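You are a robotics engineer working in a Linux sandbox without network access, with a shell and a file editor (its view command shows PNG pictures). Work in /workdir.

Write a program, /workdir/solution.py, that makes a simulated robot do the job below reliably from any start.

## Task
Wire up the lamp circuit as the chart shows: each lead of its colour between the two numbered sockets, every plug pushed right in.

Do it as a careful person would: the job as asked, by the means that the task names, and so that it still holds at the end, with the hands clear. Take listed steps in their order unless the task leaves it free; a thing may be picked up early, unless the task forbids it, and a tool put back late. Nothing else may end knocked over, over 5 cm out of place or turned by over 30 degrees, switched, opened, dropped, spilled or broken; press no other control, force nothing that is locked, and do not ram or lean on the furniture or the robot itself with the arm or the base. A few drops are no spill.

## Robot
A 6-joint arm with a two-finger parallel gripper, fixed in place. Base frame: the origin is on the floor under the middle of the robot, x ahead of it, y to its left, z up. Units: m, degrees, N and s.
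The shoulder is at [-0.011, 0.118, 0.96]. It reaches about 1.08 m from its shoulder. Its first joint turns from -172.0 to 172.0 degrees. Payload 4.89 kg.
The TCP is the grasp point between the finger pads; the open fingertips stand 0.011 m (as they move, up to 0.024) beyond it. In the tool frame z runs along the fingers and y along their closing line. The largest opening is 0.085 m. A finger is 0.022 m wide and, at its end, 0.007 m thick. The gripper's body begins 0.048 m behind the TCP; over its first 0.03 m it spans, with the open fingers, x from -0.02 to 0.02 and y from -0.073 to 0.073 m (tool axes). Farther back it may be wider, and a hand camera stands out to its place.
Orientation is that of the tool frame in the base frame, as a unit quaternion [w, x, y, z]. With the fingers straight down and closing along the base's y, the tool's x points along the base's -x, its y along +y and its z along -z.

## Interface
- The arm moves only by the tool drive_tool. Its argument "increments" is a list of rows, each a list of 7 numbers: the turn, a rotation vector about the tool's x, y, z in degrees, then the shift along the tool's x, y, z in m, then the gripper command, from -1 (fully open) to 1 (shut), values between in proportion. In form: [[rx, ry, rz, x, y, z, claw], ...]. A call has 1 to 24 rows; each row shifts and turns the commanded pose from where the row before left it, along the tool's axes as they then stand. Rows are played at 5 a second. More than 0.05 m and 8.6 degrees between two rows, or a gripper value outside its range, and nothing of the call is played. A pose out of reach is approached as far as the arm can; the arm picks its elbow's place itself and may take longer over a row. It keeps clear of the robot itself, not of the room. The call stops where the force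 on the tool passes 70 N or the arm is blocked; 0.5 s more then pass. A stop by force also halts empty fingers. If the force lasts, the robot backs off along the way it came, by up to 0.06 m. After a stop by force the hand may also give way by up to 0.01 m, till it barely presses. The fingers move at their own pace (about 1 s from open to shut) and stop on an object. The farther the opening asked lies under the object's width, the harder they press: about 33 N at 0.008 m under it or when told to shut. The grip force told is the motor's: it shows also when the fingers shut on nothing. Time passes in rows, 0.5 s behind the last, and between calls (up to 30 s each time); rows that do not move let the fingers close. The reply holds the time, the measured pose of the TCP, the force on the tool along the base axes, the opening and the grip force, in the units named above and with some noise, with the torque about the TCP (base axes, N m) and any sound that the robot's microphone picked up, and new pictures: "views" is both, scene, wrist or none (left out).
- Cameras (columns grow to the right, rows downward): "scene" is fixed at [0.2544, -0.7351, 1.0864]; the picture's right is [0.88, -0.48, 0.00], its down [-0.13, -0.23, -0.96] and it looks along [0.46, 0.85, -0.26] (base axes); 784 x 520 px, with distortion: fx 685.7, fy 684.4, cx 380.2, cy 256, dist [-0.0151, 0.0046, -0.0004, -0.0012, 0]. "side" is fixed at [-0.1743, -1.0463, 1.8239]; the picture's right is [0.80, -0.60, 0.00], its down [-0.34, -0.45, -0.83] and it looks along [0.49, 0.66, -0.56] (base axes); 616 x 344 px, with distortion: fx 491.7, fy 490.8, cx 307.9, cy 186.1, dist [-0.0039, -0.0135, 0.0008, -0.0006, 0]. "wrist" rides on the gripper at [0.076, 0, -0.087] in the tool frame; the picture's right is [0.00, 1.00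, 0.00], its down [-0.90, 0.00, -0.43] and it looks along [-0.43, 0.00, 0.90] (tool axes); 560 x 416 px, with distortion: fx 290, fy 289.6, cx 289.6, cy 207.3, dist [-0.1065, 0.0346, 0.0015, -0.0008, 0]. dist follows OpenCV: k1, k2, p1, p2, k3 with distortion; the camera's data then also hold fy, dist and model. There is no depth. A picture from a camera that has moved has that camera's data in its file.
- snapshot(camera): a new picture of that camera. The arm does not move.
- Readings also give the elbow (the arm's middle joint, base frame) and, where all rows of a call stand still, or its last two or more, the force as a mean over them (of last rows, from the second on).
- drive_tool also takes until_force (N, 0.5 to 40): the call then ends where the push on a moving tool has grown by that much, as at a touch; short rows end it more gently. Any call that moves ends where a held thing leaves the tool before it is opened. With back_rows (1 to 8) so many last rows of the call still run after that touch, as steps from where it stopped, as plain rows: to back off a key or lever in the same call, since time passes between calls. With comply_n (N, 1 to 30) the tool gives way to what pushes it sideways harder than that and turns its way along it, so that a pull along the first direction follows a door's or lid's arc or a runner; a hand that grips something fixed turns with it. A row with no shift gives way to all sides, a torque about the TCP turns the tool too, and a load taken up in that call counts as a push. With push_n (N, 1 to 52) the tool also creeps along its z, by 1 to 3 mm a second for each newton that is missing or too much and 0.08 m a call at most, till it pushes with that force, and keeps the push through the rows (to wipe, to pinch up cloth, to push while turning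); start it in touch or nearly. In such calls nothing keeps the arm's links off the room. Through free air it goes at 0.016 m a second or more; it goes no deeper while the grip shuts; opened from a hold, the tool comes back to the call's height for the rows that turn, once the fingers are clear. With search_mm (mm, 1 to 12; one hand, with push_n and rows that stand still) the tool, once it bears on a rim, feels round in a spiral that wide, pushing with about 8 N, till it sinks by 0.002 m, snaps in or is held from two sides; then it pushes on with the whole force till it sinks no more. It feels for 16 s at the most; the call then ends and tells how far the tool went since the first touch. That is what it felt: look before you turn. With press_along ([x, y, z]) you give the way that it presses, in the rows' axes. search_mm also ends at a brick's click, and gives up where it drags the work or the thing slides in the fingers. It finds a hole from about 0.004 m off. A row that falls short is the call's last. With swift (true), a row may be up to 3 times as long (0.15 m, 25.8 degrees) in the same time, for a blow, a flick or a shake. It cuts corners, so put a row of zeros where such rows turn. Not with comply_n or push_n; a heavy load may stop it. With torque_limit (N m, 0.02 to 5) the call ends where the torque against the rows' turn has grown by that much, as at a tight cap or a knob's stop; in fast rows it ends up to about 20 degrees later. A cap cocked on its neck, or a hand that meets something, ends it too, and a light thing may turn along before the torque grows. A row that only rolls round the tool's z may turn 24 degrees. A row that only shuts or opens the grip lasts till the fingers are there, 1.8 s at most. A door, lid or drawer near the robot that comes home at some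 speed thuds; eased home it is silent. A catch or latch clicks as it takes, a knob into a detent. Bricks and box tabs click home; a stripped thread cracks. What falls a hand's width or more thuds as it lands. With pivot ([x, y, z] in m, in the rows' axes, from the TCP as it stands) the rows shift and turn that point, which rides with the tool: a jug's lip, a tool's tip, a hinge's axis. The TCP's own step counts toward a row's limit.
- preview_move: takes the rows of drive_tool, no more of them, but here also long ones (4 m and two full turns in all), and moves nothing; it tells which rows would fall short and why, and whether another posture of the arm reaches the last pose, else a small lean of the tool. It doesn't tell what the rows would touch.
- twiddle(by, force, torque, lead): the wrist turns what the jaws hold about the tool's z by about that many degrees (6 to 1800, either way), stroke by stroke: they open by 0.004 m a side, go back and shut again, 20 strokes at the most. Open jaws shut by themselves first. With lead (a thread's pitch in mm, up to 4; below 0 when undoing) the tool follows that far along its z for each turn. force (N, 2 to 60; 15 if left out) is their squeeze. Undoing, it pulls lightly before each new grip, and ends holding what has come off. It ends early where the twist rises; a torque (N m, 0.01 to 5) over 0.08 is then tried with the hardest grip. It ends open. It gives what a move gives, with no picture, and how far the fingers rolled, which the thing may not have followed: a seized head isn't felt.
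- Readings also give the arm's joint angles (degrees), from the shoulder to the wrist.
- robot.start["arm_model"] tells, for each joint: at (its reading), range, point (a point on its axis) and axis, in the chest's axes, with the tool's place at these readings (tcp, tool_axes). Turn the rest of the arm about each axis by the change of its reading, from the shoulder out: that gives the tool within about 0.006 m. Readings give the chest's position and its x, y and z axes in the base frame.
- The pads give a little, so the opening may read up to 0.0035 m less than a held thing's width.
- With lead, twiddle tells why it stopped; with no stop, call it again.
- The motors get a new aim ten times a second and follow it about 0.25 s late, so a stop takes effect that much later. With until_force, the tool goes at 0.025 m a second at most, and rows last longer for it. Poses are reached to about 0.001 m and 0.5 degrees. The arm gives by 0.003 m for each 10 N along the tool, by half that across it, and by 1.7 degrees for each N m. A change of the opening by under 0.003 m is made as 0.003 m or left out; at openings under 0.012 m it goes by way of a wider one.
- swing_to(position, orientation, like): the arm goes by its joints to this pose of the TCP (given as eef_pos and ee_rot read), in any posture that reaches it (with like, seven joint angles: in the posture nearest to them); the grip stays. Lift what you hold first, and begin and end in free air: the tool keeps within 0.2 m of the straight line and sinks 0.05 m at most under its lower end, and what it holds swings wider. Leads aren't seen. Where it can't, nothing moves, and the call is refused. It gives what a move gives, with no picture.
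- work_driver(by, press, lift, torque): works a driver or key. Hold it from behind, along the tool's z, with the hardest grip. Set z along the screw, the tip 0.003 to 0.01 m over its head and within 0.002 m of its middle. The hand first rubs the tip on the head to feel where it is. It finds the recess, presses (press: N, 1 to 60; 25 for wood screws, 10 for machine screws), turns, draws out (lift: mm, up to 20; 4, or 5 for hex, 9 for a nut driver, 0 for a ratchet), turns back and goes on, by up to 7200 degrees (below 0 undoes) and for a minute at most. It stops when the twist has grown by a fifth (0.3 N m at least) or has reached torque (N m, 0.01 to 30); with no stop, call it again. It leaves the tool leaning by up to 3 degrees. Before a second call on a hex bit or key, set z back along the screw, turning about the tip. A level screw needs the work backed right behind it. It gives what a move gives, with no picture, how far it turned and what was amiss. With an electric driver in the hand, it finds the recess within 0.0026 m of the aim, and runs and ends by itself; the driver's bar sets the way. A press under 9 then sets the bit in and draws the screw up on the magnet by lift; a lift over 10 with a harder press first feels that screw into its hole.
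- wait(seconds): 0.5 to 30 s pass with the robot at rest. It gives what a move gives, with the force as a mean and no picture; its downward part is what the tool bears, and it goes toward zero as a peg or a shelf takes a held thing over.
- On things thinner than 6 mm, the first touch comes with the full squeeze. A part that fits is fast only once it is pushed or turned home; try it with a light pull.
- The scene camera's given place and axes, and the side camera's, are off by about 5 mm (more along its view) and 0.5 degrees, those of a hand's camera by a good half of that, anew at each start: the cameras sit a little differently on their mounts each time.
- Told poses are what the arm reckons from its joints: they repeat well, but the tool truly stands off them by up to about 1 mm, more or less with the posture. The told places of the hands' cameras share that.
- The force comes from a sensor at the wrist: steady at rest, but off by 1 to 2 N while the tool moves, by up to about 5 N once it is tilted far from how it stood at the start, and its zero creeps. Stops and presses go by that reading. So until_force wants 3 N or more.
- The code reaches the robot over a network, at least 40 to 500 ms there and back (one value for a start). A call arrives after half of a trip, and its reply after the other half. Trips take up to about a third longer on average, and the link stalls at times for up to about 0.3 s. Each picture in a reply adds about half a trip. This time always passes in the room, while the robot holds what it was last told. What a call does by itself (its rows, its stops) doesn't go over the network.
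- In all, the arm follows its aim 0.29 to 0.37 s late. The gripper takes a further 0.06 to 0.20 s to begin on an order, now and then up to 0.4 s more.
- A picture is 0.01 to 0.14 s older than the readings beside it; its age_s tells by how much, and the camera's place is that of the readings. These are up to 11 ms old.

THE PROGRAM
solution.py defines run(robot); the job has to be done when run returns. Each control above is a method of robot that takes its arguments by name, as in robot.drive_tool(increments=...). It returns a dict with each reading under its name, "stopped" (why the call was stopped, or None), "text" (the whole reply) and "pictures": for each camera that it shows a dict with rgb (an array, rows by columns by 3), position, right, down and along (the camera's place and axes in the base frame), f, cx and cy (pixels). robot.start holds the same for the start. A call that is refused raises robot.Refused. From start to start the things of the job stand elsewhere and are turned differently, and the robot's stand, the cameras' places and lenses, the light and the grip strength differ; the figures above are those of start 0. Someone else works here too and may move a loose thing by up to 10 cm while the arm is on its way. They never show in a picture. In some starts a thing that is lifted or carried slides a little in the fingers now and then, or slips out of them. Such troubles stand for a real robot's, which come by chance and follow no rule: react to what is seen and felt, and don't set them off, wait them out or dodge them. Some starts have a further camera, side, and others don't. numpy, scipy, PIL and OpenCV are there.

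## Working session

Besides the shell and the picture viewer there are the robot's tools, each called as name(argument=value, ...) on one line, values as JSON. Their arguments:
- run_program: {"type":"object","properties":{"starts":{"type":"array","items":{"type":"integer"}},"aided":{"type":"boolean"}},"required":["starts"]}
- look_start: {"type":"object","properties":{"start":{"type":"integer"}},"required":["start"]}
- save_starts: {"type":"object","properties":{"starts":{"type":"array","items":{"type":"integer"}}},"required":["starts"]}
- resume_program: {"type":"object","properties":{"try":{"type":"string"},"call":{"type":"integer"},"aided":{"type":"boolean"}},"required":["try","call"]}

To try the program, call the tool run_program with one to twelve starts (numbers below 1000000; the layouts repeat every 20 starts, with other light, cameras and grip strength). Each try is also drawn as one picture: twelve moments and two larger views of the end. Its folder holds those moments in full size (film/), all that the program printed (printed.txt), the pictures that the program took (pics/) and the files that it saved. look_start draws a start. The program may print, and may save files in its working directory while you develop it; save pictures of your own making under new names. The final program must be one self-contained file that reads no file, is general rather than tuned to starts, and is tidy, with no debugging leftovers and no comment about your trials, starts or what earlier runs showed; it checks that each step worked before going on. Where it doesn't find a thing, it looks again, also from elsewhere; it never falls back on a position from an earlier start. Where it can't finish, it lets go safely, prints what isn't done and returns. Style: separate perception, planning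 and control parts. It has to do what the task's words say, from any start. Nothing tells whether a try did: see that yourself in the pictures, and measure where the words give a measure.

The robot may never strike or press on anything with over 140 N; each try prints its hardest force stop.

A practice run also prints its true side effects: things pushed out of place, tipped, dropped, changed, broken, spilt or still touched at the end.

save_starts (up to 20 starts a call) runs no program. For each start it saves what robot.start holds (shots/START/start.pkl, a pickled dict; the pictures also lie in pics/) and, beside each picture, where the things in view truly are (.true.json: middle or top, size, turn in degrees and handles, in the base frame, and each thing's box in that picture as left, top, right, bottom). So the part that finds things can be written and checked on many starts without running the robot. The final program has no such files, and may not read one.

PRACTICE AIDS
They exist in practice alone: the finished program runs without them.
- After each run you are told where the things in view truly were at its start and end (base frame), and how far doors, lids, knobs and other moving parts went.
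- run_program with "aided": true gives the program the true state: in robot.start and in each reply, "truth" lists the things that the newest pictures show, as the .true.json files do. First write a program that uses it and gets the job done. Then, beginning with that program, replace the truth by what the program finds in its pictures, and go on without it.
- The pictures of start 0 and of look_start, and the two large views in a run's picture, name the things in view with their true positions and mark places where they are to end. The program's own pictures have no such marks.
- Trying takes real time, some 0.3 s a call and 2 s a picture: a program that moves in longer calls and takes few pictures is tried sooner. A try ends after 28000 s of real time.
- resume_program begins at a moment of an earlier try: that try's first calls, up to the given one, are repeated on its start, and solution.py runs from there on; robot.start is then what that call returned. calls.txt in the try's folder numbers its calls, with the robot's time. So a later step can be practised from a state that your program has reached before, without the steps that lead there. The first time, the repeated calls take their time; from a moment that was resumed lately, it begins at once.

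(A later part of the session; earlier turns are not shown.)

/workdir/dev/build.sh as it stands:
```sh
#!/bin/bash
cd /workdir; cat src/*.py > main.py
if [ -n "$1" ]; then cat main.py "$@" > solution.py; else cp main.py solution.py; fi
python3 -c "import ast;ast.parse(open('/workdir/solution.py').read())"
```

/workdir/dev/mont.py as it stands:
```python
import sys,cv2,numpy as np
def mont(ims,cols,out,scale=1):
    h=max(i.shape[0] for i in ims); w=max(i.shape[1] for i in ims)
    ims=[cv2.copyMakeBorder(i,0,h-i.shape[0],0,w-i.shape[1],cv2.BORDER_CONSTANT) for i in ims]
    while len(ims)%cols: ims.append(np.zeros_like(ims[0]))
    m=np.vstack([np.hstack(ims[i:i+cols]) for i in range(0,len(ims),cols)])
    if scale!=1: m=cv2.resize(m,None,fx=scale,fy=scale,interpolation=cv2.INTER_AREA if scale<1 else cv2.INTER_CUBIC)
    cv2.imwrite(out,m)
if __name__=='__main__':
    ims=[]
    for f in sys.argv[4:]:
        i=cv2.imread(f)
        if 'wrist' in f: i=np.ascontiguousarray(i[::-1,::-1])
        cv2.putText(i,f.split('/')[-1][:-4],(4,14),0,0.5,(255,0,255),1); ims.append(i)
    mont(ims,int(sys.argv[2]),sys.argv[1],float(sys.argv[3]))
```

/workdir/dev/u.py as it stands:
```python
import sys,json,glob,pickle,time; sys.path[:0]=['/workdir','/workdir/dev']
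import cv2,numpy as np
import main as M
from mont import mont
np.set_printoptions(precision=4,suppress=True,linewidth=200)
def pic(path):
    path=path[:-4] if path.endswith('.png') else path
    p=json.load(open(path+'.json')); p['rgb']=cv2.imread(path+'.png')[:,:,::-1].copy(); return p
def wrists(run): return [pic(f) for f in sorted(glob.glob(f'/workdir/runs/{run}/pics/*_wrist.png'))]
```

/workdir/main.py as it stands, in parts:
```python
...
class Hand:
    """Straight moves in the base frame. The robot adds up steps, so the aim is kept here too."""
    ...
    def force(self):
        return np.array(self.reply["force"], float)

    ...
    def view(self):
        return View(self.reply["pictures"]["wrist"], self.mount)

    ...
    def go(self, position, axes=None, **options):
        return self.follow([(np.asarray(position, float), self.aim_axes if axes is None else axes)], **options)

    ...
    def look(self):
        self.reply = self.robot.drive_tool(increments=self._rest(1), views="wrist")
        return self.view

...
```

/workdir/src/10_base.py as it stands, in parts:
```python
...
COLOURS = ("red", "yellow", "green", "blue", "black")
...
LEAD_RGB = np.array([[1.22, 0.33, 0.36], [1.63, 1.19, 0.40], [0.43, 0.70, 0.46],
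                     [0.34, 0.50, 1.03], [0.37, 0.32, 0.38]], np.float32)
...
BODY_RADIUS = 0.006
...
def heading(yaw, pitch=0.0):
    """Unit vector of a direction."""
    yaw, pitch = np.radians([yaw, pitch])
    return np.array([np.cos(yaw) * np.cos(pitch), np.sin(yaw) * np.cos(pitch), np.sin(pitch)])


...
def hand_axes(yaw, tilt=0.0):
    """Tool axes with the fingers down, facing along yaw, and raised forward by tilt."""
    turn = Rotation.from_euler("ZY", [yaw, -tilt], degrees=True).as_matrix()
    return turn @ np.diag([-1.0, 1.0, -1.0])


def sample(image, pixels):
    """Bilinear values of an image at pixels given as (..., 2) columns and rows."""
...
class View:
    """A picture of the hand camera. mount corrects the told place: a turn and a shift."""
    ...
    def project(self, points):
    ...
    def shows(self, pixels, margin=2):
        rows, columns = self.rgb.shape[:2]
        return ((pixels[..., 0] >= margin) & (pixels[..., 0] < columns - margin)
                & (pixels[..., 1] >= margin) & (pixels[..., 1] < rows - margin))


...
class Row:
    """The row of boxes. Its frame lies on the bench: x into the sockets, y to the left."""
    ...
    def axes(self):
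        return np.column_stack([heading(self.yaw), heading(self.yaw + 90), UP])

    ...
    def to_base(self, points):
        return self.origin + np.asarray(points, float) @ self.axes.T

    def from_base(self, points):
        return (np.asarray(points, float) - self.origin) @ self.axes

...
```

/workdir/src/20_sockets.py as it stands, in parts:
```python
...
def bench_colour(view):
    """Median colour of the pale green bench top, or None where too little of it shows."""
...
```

run_program(starts=[1,2,3,4,10,14,15,16])

```text
start 1: the program ran to its end; ended at 24 s after 9 calls; force stops 0; side effects: none; picture: runs/006_start1/film.png
truly, at the start (base frame, m): red lead middle [0.564, 0.131, 0.742]; red plug middle [0.674, 0.207, 0.746], turned -63.0 degrees; red plug middle [0.687, 0.163, 0.746], turned -63.0 degrees; red lead middle [0.523, 0.411, 0.742]; red plug middle [0.646, 0.453, 0.746], turned -81.0 degrees; red plug middle [0.654, 0.409, 0.746], turned -81.0 degrees; yellow lead middle [0.458, -0.206, 0.742]; yellow plug middle [0.569, -0.138, 0.746], turned -68.0 degrees; yellow plug middle [0.585, -0.178, 0.746], turned -68.0 degrees; yellow lead middle [0.495, 0.039, 0.743]; yellow plug middle [0.619, 0.1, 0.746], turned -73.0 degrees; yellow plug middle [0.613, 0.06, 0.746], turned -69.0 degrees; black lead middle [0.507, 0.004, 0.743]; black plug middle [0.642, 0.0, 0.746], turned -97.0 degrees; black plug middle [0.623, -0.04, 0.746], turned -98.0 degrees; green lead middle [0.561, 0.274, 0.742]
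truly, at the end (base frame, m): red lead middle [0.564, 0.131, 0.742]; red plug middle [0.674, 0.207, 0.746], turned -63.0 degrees; red plug middle [0.687, 0.163, 0.746], turned -63.0 degrees; red lead middle [0.523, 0.411, 0.742]; red plug middle [0.646, 0.453, 0.746], turned -81.0 degrees; red plug middle [0.654, 0.409, 0.746], turned -81.0 degrees; yellow lead middle [0.458, -0.206, 0.742]; yellow plug middle [0.569, -0.138, 0.746], turned -68.0 degrees; yellow plug middle [0.585, -0.178, 0.746], turned -68.0 degrees; yellow lead middle [0.495, 0.039, 0.743]; yellow plug middle [0.619, 0.1, 0.746], turned -73.0 degrees; yellow plug middle [0.613, 0.06, 0.746], turned -69.0 degrees; black lead middle [0.507, 0.004, 0.743]; black plug middle [0.642, 0.0, 0.746], turned -97.0 degrees; black plug middle [0.623, -0.04, 0.746], turned -98.0 degrees; green lead middle [0.561, 0.274, 0.742]
rough [0.7459 0.0769 0.7688] -0.44
[0.7452 0.0753 0.766 ] 0.06 [ 0.0016  0.0017 -0.0068 -0.0018  0.0019 -0.0038]

start 2: the program ran to its end; ended at 24 s after 9 calls; force stops 0; side effects: none; picture: runs/006_start2/film.png
truly, at the start (base frame, m): red lead middle [0.602, 0.24, 0.744]; red plug middle [0.722, 0.194, 0.746], turned -120.0 degrees; red plug middle [0.71, 0.17, 0.746], turned -112.0 degrees; red lead middle [0.563, 0.463, 0.742]; red plug middle [0.681, 0.408, 0.746], turned -124.0 degrees; red plug middle [0.656, 0.372, 0.746], turned -124.0 degrees; yellow lead middle [0.524, -0.153, 0.742]; yellow plug middle [0.637, -0.089, 0.746], turned -70.0 degrees; yellow plug middle [0.652, -0.13, 0.746], turned -70.0 degrees; yellow lead middle [0.5, 0.14, 0.742]; yellow plug middle [0.624, 0.176, 0.746], turned -84.0 degrees; yellow plug middle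 [0.629, 0.132, 0.746], turned -84.0 degrees; black lead middle [0.618, -0.042, 0.742]; black plug middle [0.73, 0.022, 0.746], turned -70.0 degrees; black plug middle [0.745, -0.019, 0.746], turned -70.0 degrees; green lead middle [0.614, 0.264, 0.743]
truly, at the end (base frame, m): red lead middle [0.602, 0.24, 0.744]; red plug middle [0.722, 0.194, 0.746], turned -120.0 degrees; red plug middle [0.71, 0.17, 0.746], turned -112.0 degrees; red lead middle [0.563, 0.463, 0.742]; red plug middle [0.681, 0.408, 0.746], turned -124.0 degrees; red plug middle [0.656, 0.372, 0.746], turned -124.0 degrees; yellow lead middle [0.524, -0.153, 0.742]; yellow plug middle [0.637, -0.089, 0.746], turned -70.0 degrees; yellow plug middle [0.652, -0.13, 0.746], turned -70.0 degrees; yellow lead middle [0.5, 0.14, 0.742]; yellow plug middle [0.624, 0.176, 0.746], turned -84.0 degrees; yellow plug middle [0.629, 0.132, 0.746], turned -84.0 degrees; black lead middle [0.618, -0.042, 0.742]; black plug middle [0.73, 0.022, 0.746], turned -70.0 degrees; black plug middle [0.745, -0.019, 0.746], turned -70.0 degrees; green lead middle [0.614, 0.264, 0.743]
rough [0.7961 0.0735 0.7676] -0.68
[0.7947 0.0745 0.7665] -0.03 [-0.0056  0.0045 -0.0076 -0.0009 -0.0001 -0.0054]

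start 3: the program ran to its end; ended at 23 s after 9 calls; force stops 0; side effects: none; picture: runs/006_start3/film.png
truly, at the start (base frame, m): red lead middle [0.455, 0.188, 0.742]; red plug middle [0.584, 0.208, 0.746], turned -91.0 degrees; red plug middle [0.583, 0.164, 0.746], turned -91.0 degrees; red lead middle [0.511, 0.327, 0.743]; red plug middle [0.615, 0.406, 0.746], turned -61.0 degrees; red plug middle [0.633, 0.366, 0.746], turned -65.0 degrees; yellow lead middle [0.5, -0.168, 0.742]; yellow plug middle [0.629, -0.152, 0.746], turned -93.0 degrees; yellow plug middle [0.627, -0.196, 0.746], turned -93.0 degrees; yellow lead middle [0.452, 0.019, 0.742]; yellow plug middle [0.546, 0.109, 0.746], turned -56.0 degrees; yellow plug middle [0.57, 0.073, 0.746], turned -56.0 degrees; black lead middle [0.461, -0.028, 0.744]; black plug middle [0.584, 0.014, 0.746], turned -81.0 degrees; black plug middle [0.591, -0.029, 0.746], turned -82.0 degrees; green lead middle [0.455, 0.262, 0.743]
truly, at the end (base frame, m): red lead middle [0.455, 0.188, 0.742]; red plug middle [0.584, 0.208, 0.746], turned -91.0 degrees; red plug middle [0.583, 0.164, 0.746], turned -91.0 degrees; red lead middle [0.511, 0.327, 0.743]; red plug middle [0.615, 0.406, 0.746], turned -61.0 degrees; red plug middle [0.633, 0.366, 0.746], turned -65.0 degrees; yellow lead middle [0.5, -0.168, 0.742]; yellow plug middle [0.629, -0.152, 0.746], turned -93.0 degrees; yellow plug middle [0.627, -0.196, 0.746], turned -93.0 degrees; yellow lead middle [0.452, 0.019, 0.742]; yellow plug middle [0.546, 0.109, 0.746], turned -56.0 degrees; yellow plug middle [0.57, 0.073, 0.746], turned -56.0 degrees; black lead middle [0.461, -0.028, 0.744]; black plug middle [0.584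, 0.014, 0.746], turned -81.0 degrees; black plug middle [0.591, -0.029, 0.746], turned -82.0 degrees; green lead middle [0.455, 0.262, 0.743]
rough [0.6933 0.0737 0.7716] 0.2
[0.6947 0.0759 0.7667] 0.02 [-0.0046  0.0005  0.0016 -0.0007 -0.002  -0.0022]

start 4: the program ran to its end; ended at 23 s after 9 calls; force stops 0; side effects: none; picture: runs/006_start4/film.png
truly, at the start (base frame, m): red lead middle [0.587, -0.012, 0.742]; red plug middle [0.707, 0.039, 0.746], turned -77.0 degrees; red plug middle [0.717, -0.004, 0.746], turned -77.0 degrees; red lead middle [0.528, 0.195, 0.742]; red plug middle [0.649, 0.244, 0.746], turned -77.0 degrees; red plug middle [0.658, 0.201, 0.746], turned -77.0 degrees; yellow lead middle [0.593, -0.33, 0.743]; yellow plug middle [0.706, -0.273, 0.746], turned -77.0 degrees; yellow plug middle [0.725, -0.315, 0.746], turned -77.0 degrees; yellow lead middle [0.616, -0.087, 0.742]; yellow plug middle [0.745, -0.075, 0.746], turned -94.0 degrees; yellow plug middle [0.742, -0.119, 0.746], turned -94.0 degrees; black lead middle [0.584, -0.154, 0.742]; black plug middle [0.713, -0.172, 0.746], turned -107.0 degrees; black plug middle [0.7, -0.214, 0.746], turned -108.0 degrees; green lead middle [0.615, 0.179, 0.744]
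truly, at the end (base frame, m): red lead middle [0.587, -0.012, 0.742]; red plug middle [0.707, 0.039, 0.746], turned -77.0 degrees; red plug middle [0.717, -0.004, 0.746], turned -77.0 degrees; red lead middle [0.528, 0.195, 0.742]; red plug middle [0.649, 0.244, 0.746], turned -77.0 degrees; red plug middle [0.658, 0.201, 0.746], turned -77.0 degrees; yellow lead middle [0.593, -0.33, 0.743]; yellow plug middle [0.706, -0.273, 0.746], turned -77.0 degrees; yellow plug middle [0.725, -0.315, 0.746], turned -77.0 degrees; yellow lead middle [0.616, -0.087, 0.742]; yellow plug middle [0.745, -0.075, 0.746], turned -94.0 degrees; yellow plug middle [0.742, -0.119, 0.746], turned -94.0 degrees; black lead middle [0.584, -0.154, 0.742]; black plug middle [0.713, -0.172, 0.746], turned -107.0 degrees; black plug middle [0.7, -0.214, 0.746], turned -108.0 degrees; green lead middle [0.615, 0.179, 0.744]
rough [ 0.792  -0.0843  0.7666] -0.41
[ 0.7947 -0.0749  0.7665] 0.01 [-0.0027  0.0036  0.0005  0.0044  0.0005  0.0057]

start 10: the program ran to its end; ended at 26 s after 9 calls; force stops 0; side effects: none; picture: runs/006_start10/film.png
truly, at the start (base frame, m): red lead middle [0.652, 0.291, 0.742]; red plug middle [0.78, 0.272, 0.746], turned -108.0 degrees; red plug middle [0.767, 0.23, 0.746], turned -108.0 degrees; red lead middle [0.597, 0.443, 0.745]; red plug middle [0.725, 0.47, 0.746], turned 104.0 degrees; red plug middle [0.718, 0.433, 0.746], turned 82.0 degrees; yellow lead middle [0.604, -0.116, 0.742]; yellow plug middle [0.725, -0.068, 0.746], turned -78.0 degrees; yellow plug middle [0.734, -0.111, 0.746], turned -78.0 degrees; yellow lead middle [0.575, 0.108, 0.742]; yellow plug middle [0.695, 0.158, 0.746], turned -77.0 degrees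; yellow plug middle [0.705, 0.116, 0.746], turned -77.0 degrees; black lead middle [0.648, 0.025, 0.742]; black plug middle [0.774, 0.056, 0.746], turned -86.0 degrees; black plug middle [0.777, 0.012, 0.746], turned -86.0 degrees; green lead middle [0.626, 0.433, 0.743]
truly, at the end (base frame, m): red lead middle [0.652, 0.291, 0.742]; red plug middle [0.78, 0.272, 0.746], turned -108.0 degrees; red plug middle [0.767, 0.23, 0.746], turned -108.0 degrees; red lead middle [0.597, 0.443, 0.745]; red plug middle [0.725, 0.47, 0.746], turned 104.0 degrees; red plug middle [0.718, 0.433, 0.746], turned 82.0 degrees; yellow lead middle [0.604, -0.116, 0.742]; yellow plug middle [0.725, -0.068, 0.746], turned -78.0 degrees; yellow plug middle [0.734, -0.111, 0.746], turned -78.0 degrees; yellow lead middle [0.575, 0.108, 0.742]; yellow plug middle [0.695, 0.158, 0.746], turned -77.0 degrees; yellow plug middle [0.705, 0.116, 0.746], turned -77.0 degrees; black lead middle [0.648, 0.025, 0.742]; black plug middle [0.774, 0.056, 0.746], turned -86.0 degrees; black plug middle [0.777, 0.012, 0.746], turned -86.0 degrees; green lead middle [0.626, 0.433, 0.743]
rough [0.8443 0.1201 0.7616] -0.02
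[0.8443 0.1241 0.7662] -0.14 [-0.003   0.0052  0.0018 -0.0012  0.0036 -0.0017]

start 14: the program ran to its end; ended at 27 s after 9 calls; force stops 0; side effects: none; picture: runs/006_start14/film.png
truly, at the start (base frame, m): red lead middle [0.588, 0.244, 0.742]; red plug middle [0.717, 0.229, 0.746], turned -107.0 degrees; red plug middle [0.704, 0.186, 0.746], turned -107.0 degrees; red lead middle [0.513, 0.41, 0.743]; red plug middle [0.645, 0.452, 0.746], turned -74.0 degrees; red plug middle [0.627, 0.432, 0.746], turned -68.0 degrees; yellow lead middle [0.571, -0.068, 0.744]; yellow plug middle [0.695, -0.087, 0.746], turned -106.0 degrees; yellow plug middle [0.69, -0.131, 0.746], turned -109.0 degrees; yellow lead middle [0.553, 0.08, 0.742]; yellow plug middle [0.675, 0.122, 0.746], turned -81.0 degrees; yellow plug middle [0.683, 0.079, 0.746], turned -81.0 degrees; black lead middle [0.493, 0.006, 0.743]; black plug middle [0.621, 0.041, 0.746], turned -84.0 degrees; black plug middle [0.62, -0.004, 0.746], turned -81.0 degrees; green lead middle [0.57, 0.353, 0.742]
truly, at the end (base frame, m): red lead middle [0.588, 0.244, 0.742]; red plug middle [0.717, 0.229, 0.746], turned -107.0 degrees; red plug middle [0.704, 0.186, 0.746], turned -107.0 degrees; red lead middle [0.513, 0.41, 0.743]; red plug middle [0.645, 0.452, 0.746], turned -74.0 degrees; red plug middle [0.627, 0.432, 0.746], turned -68.0 degrees; yellow lead middle [0.571, -0.068, 0.744]; yellow plug middle [0.695, -0.087, 0.746], turned -106.0 degrees; yellow plug middle [0.69, -0.131, 0.746], turned -109.0 degrees; yellow lead middle [0.553, 0.08, 0.742]; yellow plug middle [0.675, 0.122, 0.746], turned -81.0 degrees; yellow plug middle [0.683, 0.079, 0.746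], turned -81.0 degrees; black lead middle [0.493, 0.006, 0.743]; black plug middle [0.621, 0.041, 0.746], turned -84.0 degrees; black plug middle [0.62, -0.004, 0.746], turned -81.0 degrees; green lead middle [0.57, 0.353, 0.742]
rough [0.7881 0.1232 0.7685] 0.28
[0.7944 0.1235 0.7664] -0.1 [-0.     -0.0035  0.0064 -0.0013  0.0003  0.0015]

start 15: the program ran to its end; ended at 24 s after 9 calls; force stops 0; side effects: none; picture: runs/006_start15/film.png
truly, at the start (base frame, m): red lead middle [0.669, 0.183, 0.742]; red plug middle [0.799, 0.186, 0.746], turned -98.0 degrees; red plug middle [0.793, 0.143, 0.746], turned -98.0 degrees; red lead middle [0.632, 0.382, 0.742]; red plug middle [0.762, 0.375, 0.746], turned -103.0 degrees; red plug middle [0.753, 0.332, 0.746], turned -103.0 degrees; yellow lead middle [0.71, -0.154, 0.742]; yellow plug middle [0.84, -0.18, 0.746], turned -117.0 degrees; yellow plug middle [0.82, -0.219, 0.746], turned -117.0 degrees; yellow lead middle [0.664, 0.008, 0.742]; yellow plug middle [0.784, 0.058, 0.746], turned -76.0 degrees; yellow plug middle [0.794, 0.016, 0.746], turned -82.0 degrees; black lead middle [0.616, -0.052, 0.743]; black plug middle [0.736, -0.083, 0.746], turned -113.0 degrees; black plug middle [0.733, -0.116, 0.746], turned -112.0 degrees; green lead middle [0.666, 0.298, 0.742]
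truly, at the end (base frame, m): red lead middle [0.669, 0.183, 0.742]; red plug middle [0.799, 0.186, 0.746], turned -98.0 degrees; red plug middle [0.793, 0.143, 0.746], turned -98.0 degrees; red lead middle [0.632, 0.382, 0.742]; red plug middle [0.762, 0.375, 0.746], turned -103.0 degrees; red plug middle [0.753, 0.332, 0.746], turned -103.0 degrees; yellow lead middle [0.71, -0.154, 0.742]; yellow plug middle [0.84, -0.18, 0.746], turned -117.0 degrees; yellow plug middle [0.82, -0.219, 0.746], turned -117.0 degrees; yellow lead middle [0.664, 0.008, 0.742]; yellow plug middle [0.784, 0.058, 0.746], turned -76.0 degrees; yellow plug middle [0.794, 0.016, 0.746], turned -82.0 degrees; black lead middle [0.616, -0.052, 0.743]; black plug middle [0.736, -0.083, 0.746], turned -113.0 degrees; black plug middle [0.733, -0.116, 0.746], turned -112.0 degrees; green lead middle [0.666, 0.298, 0.742]
rough [0.899  0.0248 0.7655] -1.92
[0.8951 0.025  0.7659] 0.04 [ 0.0007  0.0015 -0.0104  0.0003  0.0009  0.0018]

start 16: the program ran to its end; ended at 23 s after 9 calls; force stops 0; side effects: none; picture: runs/006_start16/film.png
truly, at the start (base frame, m): red lead middle [0.467, -0.001, 0.742]; red plug middle [0.594, 0.027, 0.746], turned -87.0 degrees; red plug middle [0.596, -0.017, 0.746], turned -87.0 degrees; red lead middle [0.449, 0.206, 0.742]; red plug middle [0.571, 0.256, 0.746], turned -75.0 degrees; red plug middle [0.577, 0.213, 0.746], turned -81.0 degrees; yellow lead middle [0.363, -0.294, 0.741]; yellow plug middle [0.491, -0.247, 0.746], turned -72.0 degrees; yellow plug middle [0.432, -0.211, 0.747], turned -26.0 degrees; yellow lead middle [0.512, -0.099, 0.742]; yellow plug middle [0.636, -0.06, 0.746], turned -82.0 degrees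; yellow plug middle [0.642, -0.104, 0.746], turned -82.0 degrees; black lead middle [0.512, -0.183, 0.742]; black plug middle [0.642, -0.181, 0.746], turned -98.0 degrees; black plug middle [0.636, -0.225, 0.746], turned -98.0 degrees; green lead middle [0.503, 0.121, 0.742]
truly, at the end (base frame, m): red lead middle [0.467, -0.001, 0.742]; red plug middle [0.594, 0.027, 0.746], turned -87.0 degrees; red plug middle [0.596, -0.017, 0.746], turned -87.0 degrees; red lead middle [0.449, 0.206, 0.742]; red plug middle [0.571, 0.256, 0.746], turned -75.0 degrees; red plug middle [0.577, 0.213, 0.746], turned -81.0 degrees; yellow lead middle [0.363, -0.294, 0.741]; yellow plug middle [0.491, -0.247, 0.746], turned -72.0 degrees; yellow plug middle [0.432, -0.211, 0.747], turned -26.0 degrees; yellow lead middle [0.512, -0.099, 0.742]; yellow plug middle [0.636, -0.06, 0.746], turned -82.0 degrees; yellow plug middle [0.642, -0.104, 0.746], turned -82.0 degrees; black lead middle [0.512, -0.183, 0.742]; black plug middle [0.642, -0.181, 0.746], turned -98.0 degrees; black plug middle [0.636, -0.225, 0.746], turned -98.0 degrees; green lead middle [0.503, 0.121, 0.742]
rough [ 0.6936 -0.0836  0.7641] 0.68
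[ 0.6938 -0.0755  0.7651] -0.12 [-0.0022  0.0022  0.0051 -0.0003  0.0018 -0.0005]
```

```bash
cd /workdir; cat > src/30_leads.py <<'EOF'

# ======================================================================== perception: leads

# The hand's outline in the picture as (opening, left half's corners in units of the focal length).
HAND_OUTLINES = (
    (0.030, [(0.0, 0.55), (-0.13, 0.55), (-0.13, 0.05), (-0.25, 0.05), (-0.34, 0.24), (-0.48, 0.26), (-1.1, 0.74)]),
    (0.085, [(0.0, 0.55), (-0.36, 0.55), (-0.30, 0.30), (-0.31, 0.10), (-0.47, 0.10), (-0.62, 0.34),
             (-0.90, 0.36), (-1.1, 0.52)]),
)


def clear_of_hand(view, opening):
    """Mask of the pixels that the hand does not hide."""
    corners = np.array(next(c for limit, c in HAND_OUTLINES if opening <= limit + 1e-6) + [(-1.1, 1), (0, 1)])
    mask = np.ones(view.rgb.shape[:2], np.uint8)
    for side in (1, -1):
        cv2.fillPoly(mask, [np.int32(corners * (side, 1) * view.focal + view.centre)], 0)
    return mask


def coverage(image, ground):
    """Share of each pixel that each lead colour covers; both inputs in bench colours.

    A pixel is explained as a lead's colour mixed with the ground, which may be shaded.
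    """
    noise, shade = 0.035, 0.16
    change = image - ground
    gg = (ground * ground).sum(-1) + (noise / shade) ** 2
    gc, cc = (ground * change).sum(-1), (change * change).sum(-1)
    costs, shares = [], []
    for colour in LEAD_RGB:
        way = colour - ground
        ww, wg, wc = (way * way).sum(-1) + 1e-4, (way * ground).sum(-1), (way * change).sum(-1)
        amount = np.clip((wc * gg - wg * gc) / (ww * gg - wg * wg), 0, 1.6)
        light = (gc - amount * wg) / gg
        costs.append(cc + amount * (amount * ww - 2 * wc) - light * light * gg)
        shares.append(np.clip(amount / np.maximum(1 + light, 0.3), 0, 1))
    costs = np.stack(costs, -1)
    least = costs.min(-1, keepdims=True)
    weights = np.exp((least - costs) / (2 * noise ** 2))
    fits = np.clip(2 - np.sqrt(np.maximum(least, 0)) / 0.14, 0, 1)
    return (np.stack(shares, -1) * weights / weights.sum(-1, keepdims=True) * fits).astype(np.float32)


class Plan:
    """A picture laid flat at the height of a lying plug, as a grid in the row's frame."""
    CELL = 0.001
    CORNER = np.array([-0.46, -0.62])
    SHAPE = (460, 1240)

    def __init__(self, view, row, opening):
        self.view, self.row = view, row
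        cells = np.stack(np.mgrid[:self.SHAPE[0], :self.SHAPE[1]], -1) * self.CELL + self.CORNER
        pixels = view.project(row.to_base(np.dstack([cells, np.full(self.SHAPE, BODY_RADIUS)]))).astype(np.float32)
        clear = cv2.remap(clear_of_hand(view, opening), pixels, None, cv2.INTER_NEAREST)
        self.seen = (clear > 0) & view.shows(pixels, 1)
        flat = cv2.remap(view.rgb, pixels, None, cv2.INTER_LINEAR, borderMode=cv2.BORDER_REPLICATE)
        self.image = (flat / bench_colour(view)).astype(np.float32)
        self.ground = self._ground()
        self.cover = coverage(self.image, self.ground) * self.seen[..., None]
        self.distance = np.hypot(*(cells - row.from_base(view.position)[:2]).transpose(2, 0, 1))

    def _ground(self):
        """The picture without the leads: bench where bench is near, else the local median."""
        small = cv2.resize(np.where(self.seen[..., None], self.image, 1), None, fx=0.5, fy=0.5,
                           interpolation=cv2.INTER_AREA)
        median = cv2.medianBlur(np.uint8(np.clip(small * 128, 0, 255)), 25).astype(np.float32) / 128
        level = small.mean(-1, keepdims=True)
        bench = ((np.abs(small / np.maximum(level, 0.01) - 1).max(-1) < 0.07) & (level[..., 0] > 0.75)).astype(np.float32)
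        weight = cv2.GaussianBlur(bench, (0, 0), 6)[..., None]
        near = cv2.GaussianBlur(small * bench[..., None], (0, 0), 6) / np.maximum(weight, 1e-3)
        inside = cv2.morphologyEx(bench, cv2.MORPH_CLOSE, np.ones((25, 25)))[..., None] > 0
        return cv2.resize(np.where(inside & (weight > 0.02), near, median), self.SHAPE[::-1])

    @classmethod
    def pixels(cls, points):
        return ((np.asarray(points)[..., :2] - cls.CORNER) / cls.CELL)[..., ::-1]


class Bench:
    """Several flat pictures joined: each spot is taken from the nearest camera that saw it."""

    def __init__(self, plans):
        self.plans = plans
        nearest = np.argmin([np.where(p.seen, p.distance, 9) for p in plans], axis=0)
        self.seen = np.any([p.seen for p in plans], axis=0)
        self.cover, ground = (sum(getattr(p, name) * (nearest == k)[..., None] for k, p in enumerate(plans))
                              for name in ("cover", "ground"))
        self.off_top = self.seen & (ground[..., 1] < 0.68)


@dataclass
class Plug:
    """A plug in the row's frame: the middle of its body and the way its pin points."""
    colour: str
    middle: np.ndarray
    yaw: float
    pitch: float = 0.0
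    score: float = 0.0

    def point(self, along):
        return self.middle + np.multiply.outer(along, heading(self.yaw, self.pitch))


def plug_scores(cover, middles, yaws):
    """How well a coverage plane shows a plug, with its sleeve and cable, at each middle and yaw."""
    def mean(alongs, sides):
        local = np.array(list(itertools.product(alongs, sides))) / 1000
        cos, sin = np.cos(np.radians(yaws))[:, None], np.sin(np.radians(yaws))[:, None]
        offsets = np.stack([cos * local[:, 0] - sin * local[:, 1], sin * local[:, 0] + cos * local[:, 1]], -1)
        return sample(cover, Plan.pixels(middles[:, None, None] + offsets[None])).mean(-1)

    body = mean(range(-14, 15, 4), (-3.5, 0, 3.5))
    sleeve = mean((-21, -24, -27), (-1, 1))
    cable = mean((-32, -36, -40), (0,))
    front = mean((22, 25, 28), (-3, 0, 3))
    neck = mean((-24, -28), (-7, 7))
    flanks = mean(range(-12, 13, 6), (-10.5, 10.5))
    return body + 0.3 * sleeve + 0.15 * cable - 0.35 * front - 0.3 * neck - 0.4 * flanks


def find_plugs(bench, colour, least=0.75):
    """Plugs of one colour, best first; each one found is wiped out before the next is sought."""
    cover = bench.cover[..., COLOURS.index(colour)].copy()
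    whole = cover.copy()
    thick = cv2.blur(cover, (7, 7))[::2, ::2] > 0.6
    middles = np.argwhere(thick) * 2 * Plan.CELL + Plan.CORNER
    middles = middles[middles[:, 0] < -0.005]
    if not len(middles):
        return []
    yaws = np.arange(-180, 180, 7.5)
    scores = plug_scores(whole, middles, yaws)
    plugs = []
    while len(plugs) < 8 and scores.max() > least - 0.15:
        k, j = np.unravel_index(np.argmax(scores), scores.shape)
        near = middles[k] + np.mgrid[-2:3, -2:3].reshape(2, -1).T * Plan.CELL
        turns = yaws[j] + np.arange(-6, 7, 2)
        fine = plug_scores(whole, near, turns)
        k, j = np.unravel_index(np.argmax(fine), fine.shape)
        plug = Plug(colour, np.r_[near[k], BODY_RADIUS], float(turns[j]), score=float(fine.max()))
        if plug.score > least:
            plugs.append(plug)
        ends = np.int32(np.round(Plan.pixels(plug.point([-0.012, 0.012]))))
        cv2.line(cover, tuple(ends[0].tolist()), tuple(ends[1].tolist()), 0, 13)
        close = np.linalg.norm(middles - plug.middle[:2], axis=1)
        scores[close < 0.008] = -1
        again = (close >= 0.008) & (close < 0.045)
        if again.any():
            scores[again] = np.minimum(scores[again], plug_scores(cover, middles[again], yaws))
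    return plugs

EOF
dev/build.sh; cat >> dev/u.py <<'EOF'
import re
def calib(run):
    for l in open(f'/workdir/runs/{run}/printed.txt'):
        if l.startswith('['):
            v=[float(x) for x in re.findall(r'-?\d+\.?\d*(?:e-?\d+)?',l)]
            return M.Row(np.array(v[:3]),v[3]),np.array(v[4:10])
PAL=np.array([[0,0,255],[0,220,255],[0,200,0],[255,80,0],[255,255,255]],float)
def flipv(im): return np.ascontiguousarray(im[::-1,::-1])
def P(pt): 
    x,y=M.Plan.pixels(pt); return (int(round(M.Plan.SHAPE[1]-1-x)),int(round(M.Plan.SHAPE[0]-1-y)))
def draw_bench(b,plugs=(),paths=(),photo=False):
    if photo:
        nearest=np.argmin([np.where(p.seen,p.distance,9) for p in b.plans],axis=0)
        im=sum(p.image*(nearest==k)[...,None]*p.seen[...,None] for k,p in enumerate(b.plans))[...,::-1]*np.array([135,160,138])
    else:
        im=b.cover@PAL+(~b.seen)[...,None]*np.array([60,0,60])+b.off_top[...,None]*np.array([40,40,0])
    im=flipv(np.uint8(np.clip(im,0,255)))
    for p in plugs:
        cv2.arrowedLine(im,P(p.point(-0.017)),P(p.point(0.033)),(255,0,255),1,tipLength=0.2)
        cv2.putText(im,f'{p.colour[0]}{p.score:.2f}',P(p.point(0.04)),0,0.4,(255,255,0),1)
    for path in paths:
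        for q in path: cv2.circle(im,P(q),1,(255,0,255),-1)
    return im
EOF
cat > dev/m3.py <<'EOF'
from u import *
ims=[]
for s in [1,2,3,4,10,14,15,16]:
    run=f'006_start{s}'; row,mount=calib(run); t=time.time()
    b=M.Bench([M.Plan(M.View(p,mount),row,0.085) for p in wrists(run)[-3:]]); t1=time.time()
    plugs=[p for c in M.COLOURS for p in M.find_plugs(b,c)]
    print(s,round(t1-t,2),round(time.time()-t1,2),[(p.colour[:3],round(p.score,2)) for p in plugs])
    ims.append(draw_bench(b,plugs))
    if s==2: ph=draw_bench(b,photo=True)
mont([ph,ims[1],ims[4],ims[5]],1,'/workdir/v/a.png')
EOF
python3 dev/m3.py
```

```text
1 1.65 1.14 [('red', 1.37), ('red', 1.36), ('red', 1.34), ('red', 1.35), ('red', 0.77), ('red', 0.77), ('red', 0.76), ('red', 0.78), ('yel', 1.3), ('yel', 1.29), ('yel', 1.18), ('yel', 1.05), ('yel', 1.07), ('yel', 0.88), ('yel', 0.82), ('yel', 0.8), ('gre', 1.37), ('gre', 1.37), ('gre', 1.08), ('gre', 1.08), ('gre', 0.76), ('gre', 0.76), ('gre', 0.77), ('blu', 1.32), ('blu', 1.31), ('blu', 1.02), ('blu', 0.99), ('blu', 0.83), ('blu', 0.88), ('blu', 0.78), ('bla', 1.33), ('bla', 1.31), ('bla', 0.9), ('bla', 0.93), ('bla', 0.77), ('bla', 0.79), ('bla', 0.82)]
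2 1.58 1.83 [('red', 1.35), ('red', 1.34), ('red', 1.35), ('red', 1.32), ('red', 0.79), ('red', 0.78), ('red', 0.77), ('yel', 1.32), ('yel', 1.31), ('yel', 1.3), ('yel', 1.31), ('yel', 0.98), ('yel', 0.9), ('yel', 0.87), ('yel', 0.82), ('gre', 1.38), ('gre', 1.35), ('gre', 1.09), ('gre', 1.08), ('gre', 0.77), ('gre', 0.78), ('blu', 1.29), ('blu', 1.31), ('blu', 1.02), ('blu', 1.0), ('blu', 0.82), ('blu', 0.89), ('bla', 1.35), ('bla', 1.36), ('bla', 0.91), ('bla', 0.78), ('bla', 0.78), ('bla', 0.77), ('bla', 0.79)]
3 1.47 1.52 [('red', 1.4), ('red', 1.38), ('red', 1.41), ('red', 1.39), ('red', 0.87), ('red', 0.8), ('red', 0.77), ('red', 0.77), ('yel', 1.35), ('yel', 1.35), ('yel', 1.33), ('yel', 1.32), ('yel', 0.9), ('yel', 0.87), ('yel', 0.76), ('gre', 1.38), ('gre', 1.39), ('gre', 1.09), ('gre', 1.03), ('gre', 0.85), ('gre', 0.82), ('gre', 0.78), ('gre', 0.77), ('blu', 1.37), ('blu', 1.38), ('blu', 1.1), ('blu', 1.02), ('blu', 0.91), ('blu', 0.92), ('blu', 0.88), ('blu', 0.78), ('bla', 1.36), ('bla', 1.35), ('bla', 1.02), ('bla', 0.99), ('bla', 0.98), ('bla', 0.98), ('bla', 0.99), ('bla', 0.91)]
4 1.54 2.02 [('red', 1.34), ('red', 1.38), ('red', 1.34), ('red', 1.35), ('red', 0.8), ('red', 0.83), ('red', 0.75), ('yel', 1.31), ('yel', 1.3), ('yel', 1.29), ('yel', 1.28), ('yel', 0.9), ('yel', 0.85), ('gre', 1.36), ('gre', 1.36), ('gre', 1.09), ('gre', 1.08), ('gre', 0.77), ('blu', 1.31), ('blu', 1.3), ('blu', 1.03), ('blu', 0.99), ('blu', 0.83), ('blu', 0.8), ('blu', 0.89), ('bla', 1.33), ('bla', 1.25), ('bla', 0.98), ('bla', 0.82), ('bla', 0.76)]
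10 1.48 1.39 [('red', 1.37), ('red', 1.38), ('red', 1.38), ('red', 1.38), ('red', 0.86), ('red', 0.8), ('red', 0.77), ('red', 0.79), ('yel', 1.34), ('yel', 1.3), ('yel', 1.32), ('yel', 1.3), ('yel', 0.89), ('yel', 0.83), ('gre', 1.37), ('gre', 1.33), ('gre', 1.09), ('gre', 1.09), ('gre', 0.76), ('gre', 0.76), ('gre', 0.76), ('blu', 1.34), ('blu', 1.34), ('blu', 1.06), ('blu', 1.0), ('blu', 0.87), ('blu', 0.9), ('blu', 0.78), ('bla', 1.35), ('bla', 1.35), ('bla', 0.96), ('bla', 0.8), ('bla', 0.81), ('bla', 0.76)]
14 1.41 1.4 [('red', 1.37), ('red', 1.34), ('red', 1.19), ('red', 1.21), ('red', 0.86), ('red', 0.81), ('red', 0.76), ('red', 0.78), ('yel', 1.33), ('yel', 1.31), ('yel', 1.33), ('yel', 1.32), ('yel', 0.91), ('yel', 0.88), ('gre', 1.35), ('gre', 1.36), ('gre', 1.08), ('gre', 1.08), ('gre', 0.77), ('blu', 1.3), ('blu', 1.31), ('blu', 1.05), ('blu', 1.02), ('blu', 0.9), ('blu', 0.84), ('blu', 0.9), ('bla', 1.27), ('bla', 1.25), ('bla', 0.95), ('bla', 0.79), ('bla', 0.79)]
15 1.45 1.49 [('red', 1.39), ('red', 1.39), ('red', 1.38), ('red', 1.37), ('red', 0.78), ('red', 0.75), ('red', 0.79), ('red', 0.76), ('yel', 1.32), ('yel', 1.34), ('yel', 1.32), ('yel', 1.32), ('yel', 0.92), ('yel', 0.86), ('gre', 1.35), ('gre', 1.36), ('gre', 1.09), ('gre', 1.08), ('gre', 0.8), ('gre', 0.77), ('gre', 0.8), ('blu', 1.36), ('blu', 1.36), ('blu', 1.08), ('blu', 1.06), ('blu', 0.91), ('blu', 0.91), ('blu', 0.78), ('blu', 0.78), ('bla', 1.29), ('bla', 1.23), ('bla', 1.01), ('bla', 0.81), ('bla', 0.77), ('bla', 0.78)]
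16 1.38 1.39 [('red', 1.36), ('red', 1.36), ('red', 1.37), ('red', 1.37), ('red', 0.85), ('red', 0.79), ('red', 0.76), ('red', 0.76), ('yel', 1.29), ('yel', 1.3), ('yel', 1.32), ('yel', 1.26), ('yel', 0.94), ('yel', 0.91), ('yel', 0.88), ('yel', 0.8), ('gre', 1.37), ('gre', 1.38), ('gre', 1.09), ('gre', 1.0), ('gre', 0.78), ('gre', 0.76), ('blu', 1.32), ('blu', 1.31), ('blu', 1.01), ('blu', 1.01), ('blu', 0.82), ('blu', 0.83), ('blu', 0.88), ('bla', 1.35), ('bla', 1.29), ('bla', 1.05), ('bla', 1.02), ('bla', 1.01), ('bla', 0.96), ('bla', 0.95), ('bla', 0.93)]
```

View /workdir/v/a.png

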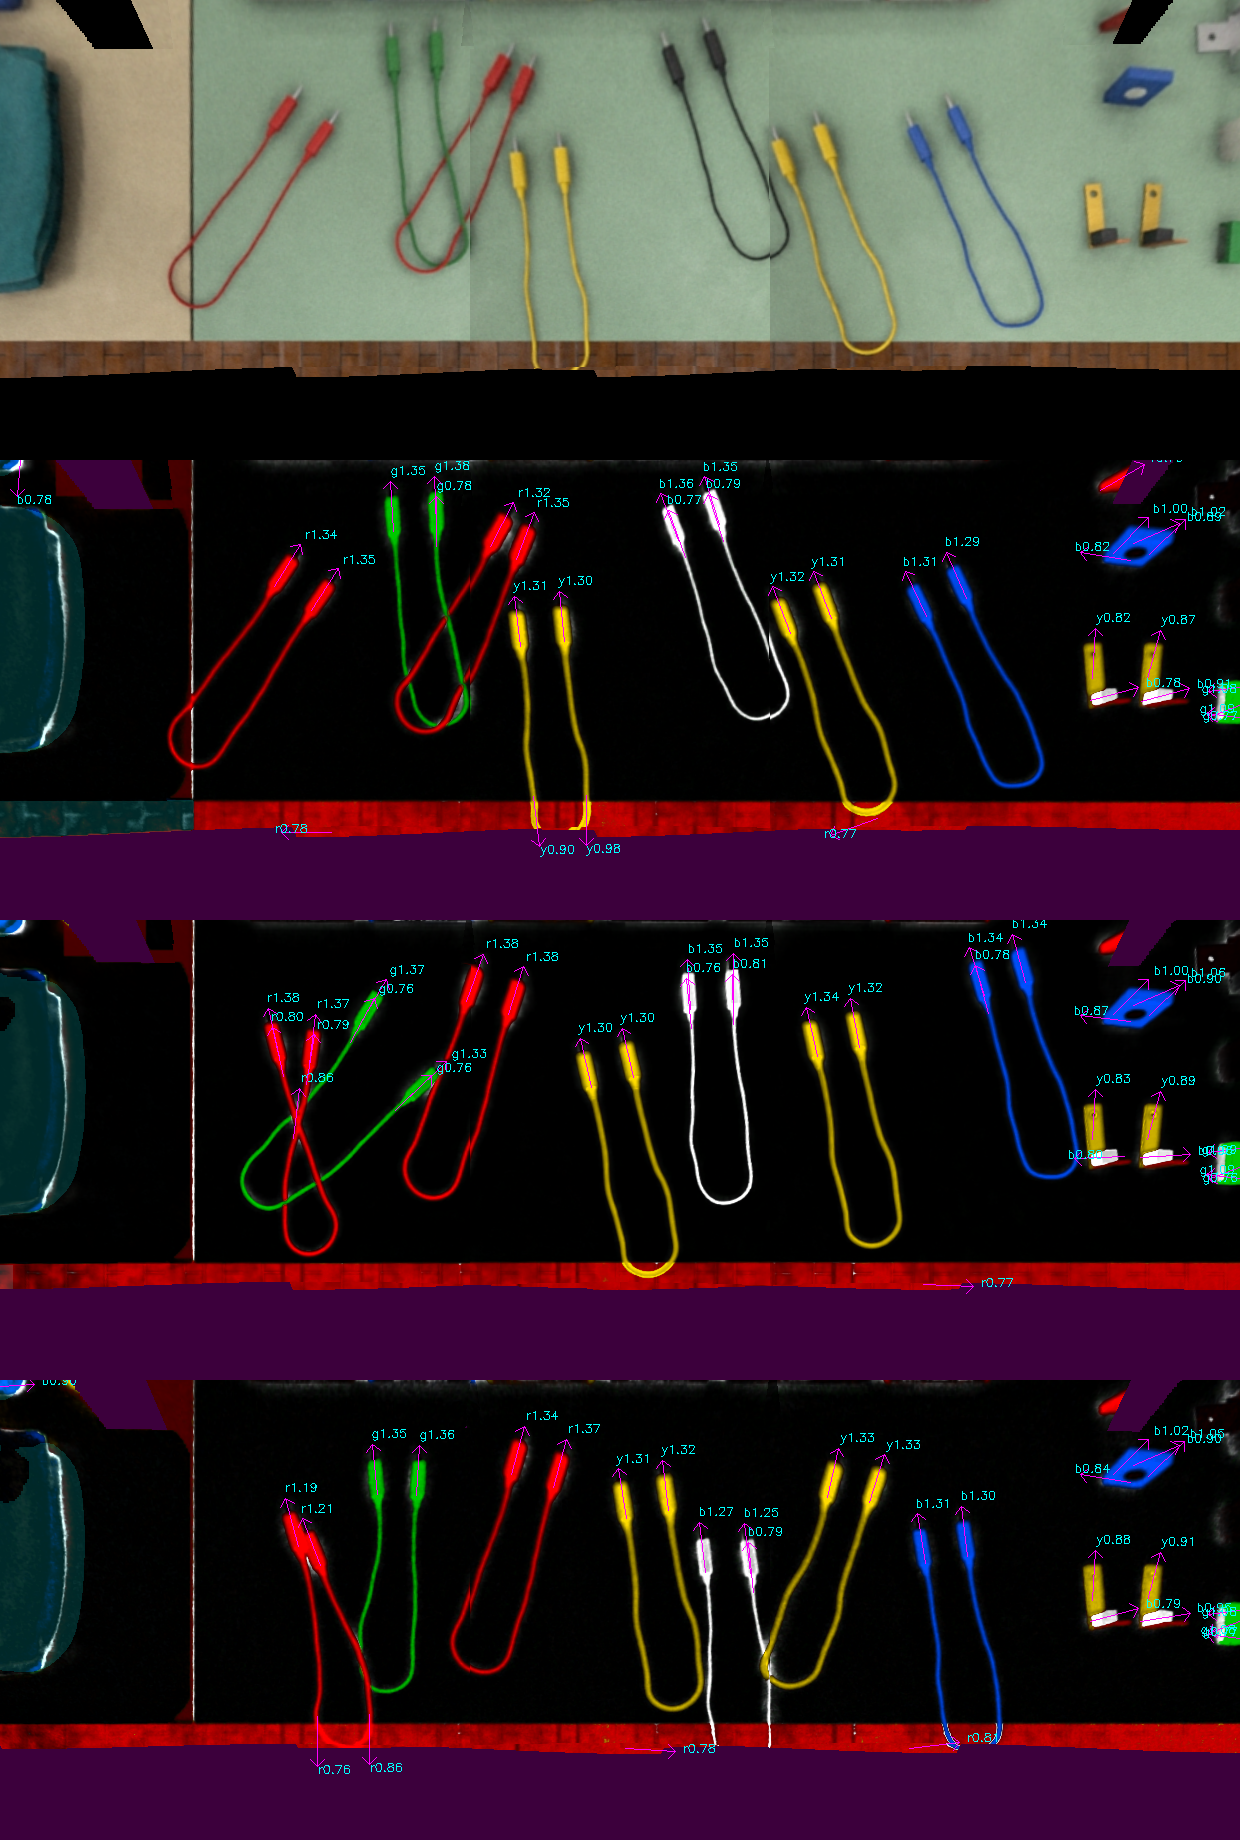

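```bash
cd /workdir; cat > dev/t_tol.py <<'EOF'

def run(robot):
    np.set_printoptions(precision=1,suppress=True,linewidth=200)
    h=Hand(robot); h.opening=0
    tip=np.array([0.037,0,-0.0203])
    hole=np.array([0.845,0.1304,0.766])
    def pose(d,tilt=0,yaw=0):
        A=hand_axes(yaw,tilt); return hole+np.array(d)*1e-3-A@hand_axes(0).T@tip, A
    def show(n): print(n,'tip',(h.position+h.axes@hand_axes(0).T@tip-hole)*1e3,h.force,h.width,bool(h.reply['stopped']),h.reply.get('heard'))
    for dy,dz,tilt,yaw in [(0,0,0,0),(0,2,0,0),(0,3,0,0),(0,-2,0,0),(0,-3,0,0),(2,0,0,0),(3,0,0,0),(0,0,4,0),(0,0,-4,0),(0,0,8,0)]:
        h.go(*pose([-5,dy,dz],tilt,yaw)); 
        h.go(*pose([9,dy,dz],tilt,yaw),step=0.002,guard=7); show((dy,dz,tilt,yaw))
        h.go(*pose([-5,dy,dz],tilt,yaw),step=0.005)
    h.go(*pose([-5,0,0]),look=True); h.go(*pose([9,0,0]),step=0.002,guard=7); show('in')
    for k in (18,21,24,27,30,34):
        h.go(*pose([k,0,0]),step=0.002,look=k==34); show(k)
        if h.force[0]<-55: break
    h.go(*pose([16,0,0]),look=True); show('back')
    for k in (14,12,10,8,6):
        h.go(*pose([k,0,0]),step=0.002); show(k)
    h.look()
EOF
dev/build.sh dev/t_tol.py
```

```text
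(no output)
```

resume_program(try="003_start0", call=26)

```text
start 0: the program ran to its end; ended at 94 s after 45 calls; force stops 0; side effects: lead red a is still touched; picture: runs/007_start0/film.png
truly, at the start (base frame, m): red lead middle [0.588, 0.113, 0.742]; red plug middle [0.708, 0.163, 0.746], turned -77.0 degrees; red plug middle [0.718, 0.12, 0.746], turned -77.0 degrees; red lead middle [0.619, 0.298, 0.744]; red plug middle [0.724, 0.372, 0.746], turned -68.0 degrees; red plug middle [0.744, 0.337, 0.746], turned -68.0 degrees; yellow lead middle [0.541, -0.115, 0.742]; yellow plug middle [0.666, -0.152, 0.746], turned -116.0 degrees; yellow plug middle [0.646, -0.192, 0.746], turned -116.0 degrees; yellow lead middle [0.6, -0.01, 0.742]; yellow plug middle [0.704, 0.067, 0.746], turned -64.0 degrees; yellow plug middle [0.724, 0.028, 0.746], turned -63.0 degrees; black lead middle [0.53, -0.036, 0.742]; black plug middle [0.659, -0.044, 0.747], turned -104.0 degrees; black plug middle [0.65, -0.089, 0.746], turned -100.0 degrees; green lead middle [0.636, 0.287, 0.743]
truly, at the end (base frame, m): red lead middle [0.674, 0.139, 0.748]; red plug middle [0.813, 0.131, 0.769], turned -90.0 degrees; red plug middle [0.775, 0.083, 0.746], turned -94.0 degrees; red lead middle [0.619, 0.298, 0.744]; red plug middle [0.724, 0.372, 0.746], turned -68.0 degrees; red plug middle [0.744, 0.337, 0.746], turned -68.0 degrees; yellow lead middle [0.541, -0.115, 0.742]; yellow plug middle [0.666, -0.152, 0.746], turned -116.0 degrees; yellow plug middle [0.646, -0.192, 0.746], turned -116.0 degrees; yellow lead middle [0.6, -0.01, 0.742]; yellow plug middle [0.704, 0.067, 0.746], turned -64.0 degrees; yellow plug middle [0.724,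 0.028, 0.746], turned -63.0 degrees; black lead middle [0.53, -0.036, 0.742]; black plug middle [0.659, -0.044, 0.747], turned -104.0 degrees; black plug middle [0.65, -0.089, 0.746], turned -100.0 degrees; green lead middle [0.636, 0.287, 0.743]
(0, 0, 0, 0) tip [ 9.1 -0.3 -0.1] [-3.2 -2.2  0.7] 0.0125 False None
(0, 2, 0, 0) tip [ 8.1 -0.4 -0. ] [-5.7 -1.2 -3.1] 0.0125 False None
(0, 3, 0, 0) tip [ 9.4 -0.4  0.4] [-3.1 -1.  -3.4] 0.0125 False None
(0, -2, 0, 0) tip [ 1.5 -0.1 -2.4] [-1.4 -0.1  0.2] 0.0125 True None
(0, -3, 0, 0) tip [ 1.5  0.2 -2.7] [-0.7  0.5 -0.5] 0.0125 True None
(2, 0, 0, 0) tip [1.9 1.6 0.3] [-0.7  0.   0.7] 0.0125 True None
(3, 0, 0, 0) tip [ 1.7  3.4 -0.4] [-1.1 -0.3  0. ] 0.0125 True None
(0, 0, 4, 0) tip [ 2.9 -0.2 -0.1] [-0.4  0.2  1. ] 0.0125 True None
(0, 0, -4, 0) tip [ 6.7 -0.2  0.4] [-0.5 -1.2 -0.3] 0.0125 True None
(0, 0, 8, 0) tip [ 1.8  0.2 -0.6] [-0.2 -0.5  0.2] 0.0125 True None
in tip [ 8.  -0.3  0.2] [-5.6 -1.9  0.5] 0.0125 False None
18 tip [15.2 -0.4  0.2] [-12.3  -1.8   2.2] 0.0125 False None
21 tip [18.8 -0.3 -0.1] [-9.6 -1.7  1.9] 0.0125 False snap
24 tip [19.7 -0.5 -0.1] [-16.7  -3.7   3.1] 0.0125 False None
27 tip [20.  -0.5 -0.7] [-22.7  -3.6   3.2] 0.0125 False None
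30 tip [22.4 -0.4 -1.2] [-26.3  -3.6   3.4] 0.0125 False None
34 tip [24.9 -0.2 -1.8] [-30.   -2.7   4.2] 0.0125 False None
back tip [24.8 -0.5 -1.1] [ 0.1 -3.2 -5.7] 0.0125 False None
14 tip [14.7 -0.3 -0.1] [ 4.  -4.4 -7. ] 0.0125 False None
12 tip [12.  -0.4 -0.5] [ 0.7 -3.9 -5.7] 0.0125 False pop
10 tip [10.6 -0.2 -0.1] [ 1.8 -3.7 -6.3] 0.0125 False None
8 tip [8.  0.2 1.2] [-1.9 -2.5 -3.1] 0.0125 False None
6 tip [6.8 1.1 3.3] [ 0.1 -0.4  0.7] 0.0125 False None
```

```bash
cd /workdir; python3 - <<'EOF'
import cv2,glob,numpy as np,sys
sys.path.insert(0,'dev')
from mont import mont
fs=sorted(glob.glob('runs/007_start0/pics/*wrist.png'))[-4:]
ims=[cv2.resize(cv2.imread(f)[::-1,::-1][70:250,220:320],None,fx=4,fy=4,interpolation=cv2.INTER_CUBIC) for f in fs]
mont(ims,4,'v/a.png')
EOF
```

```text
(no output)
```

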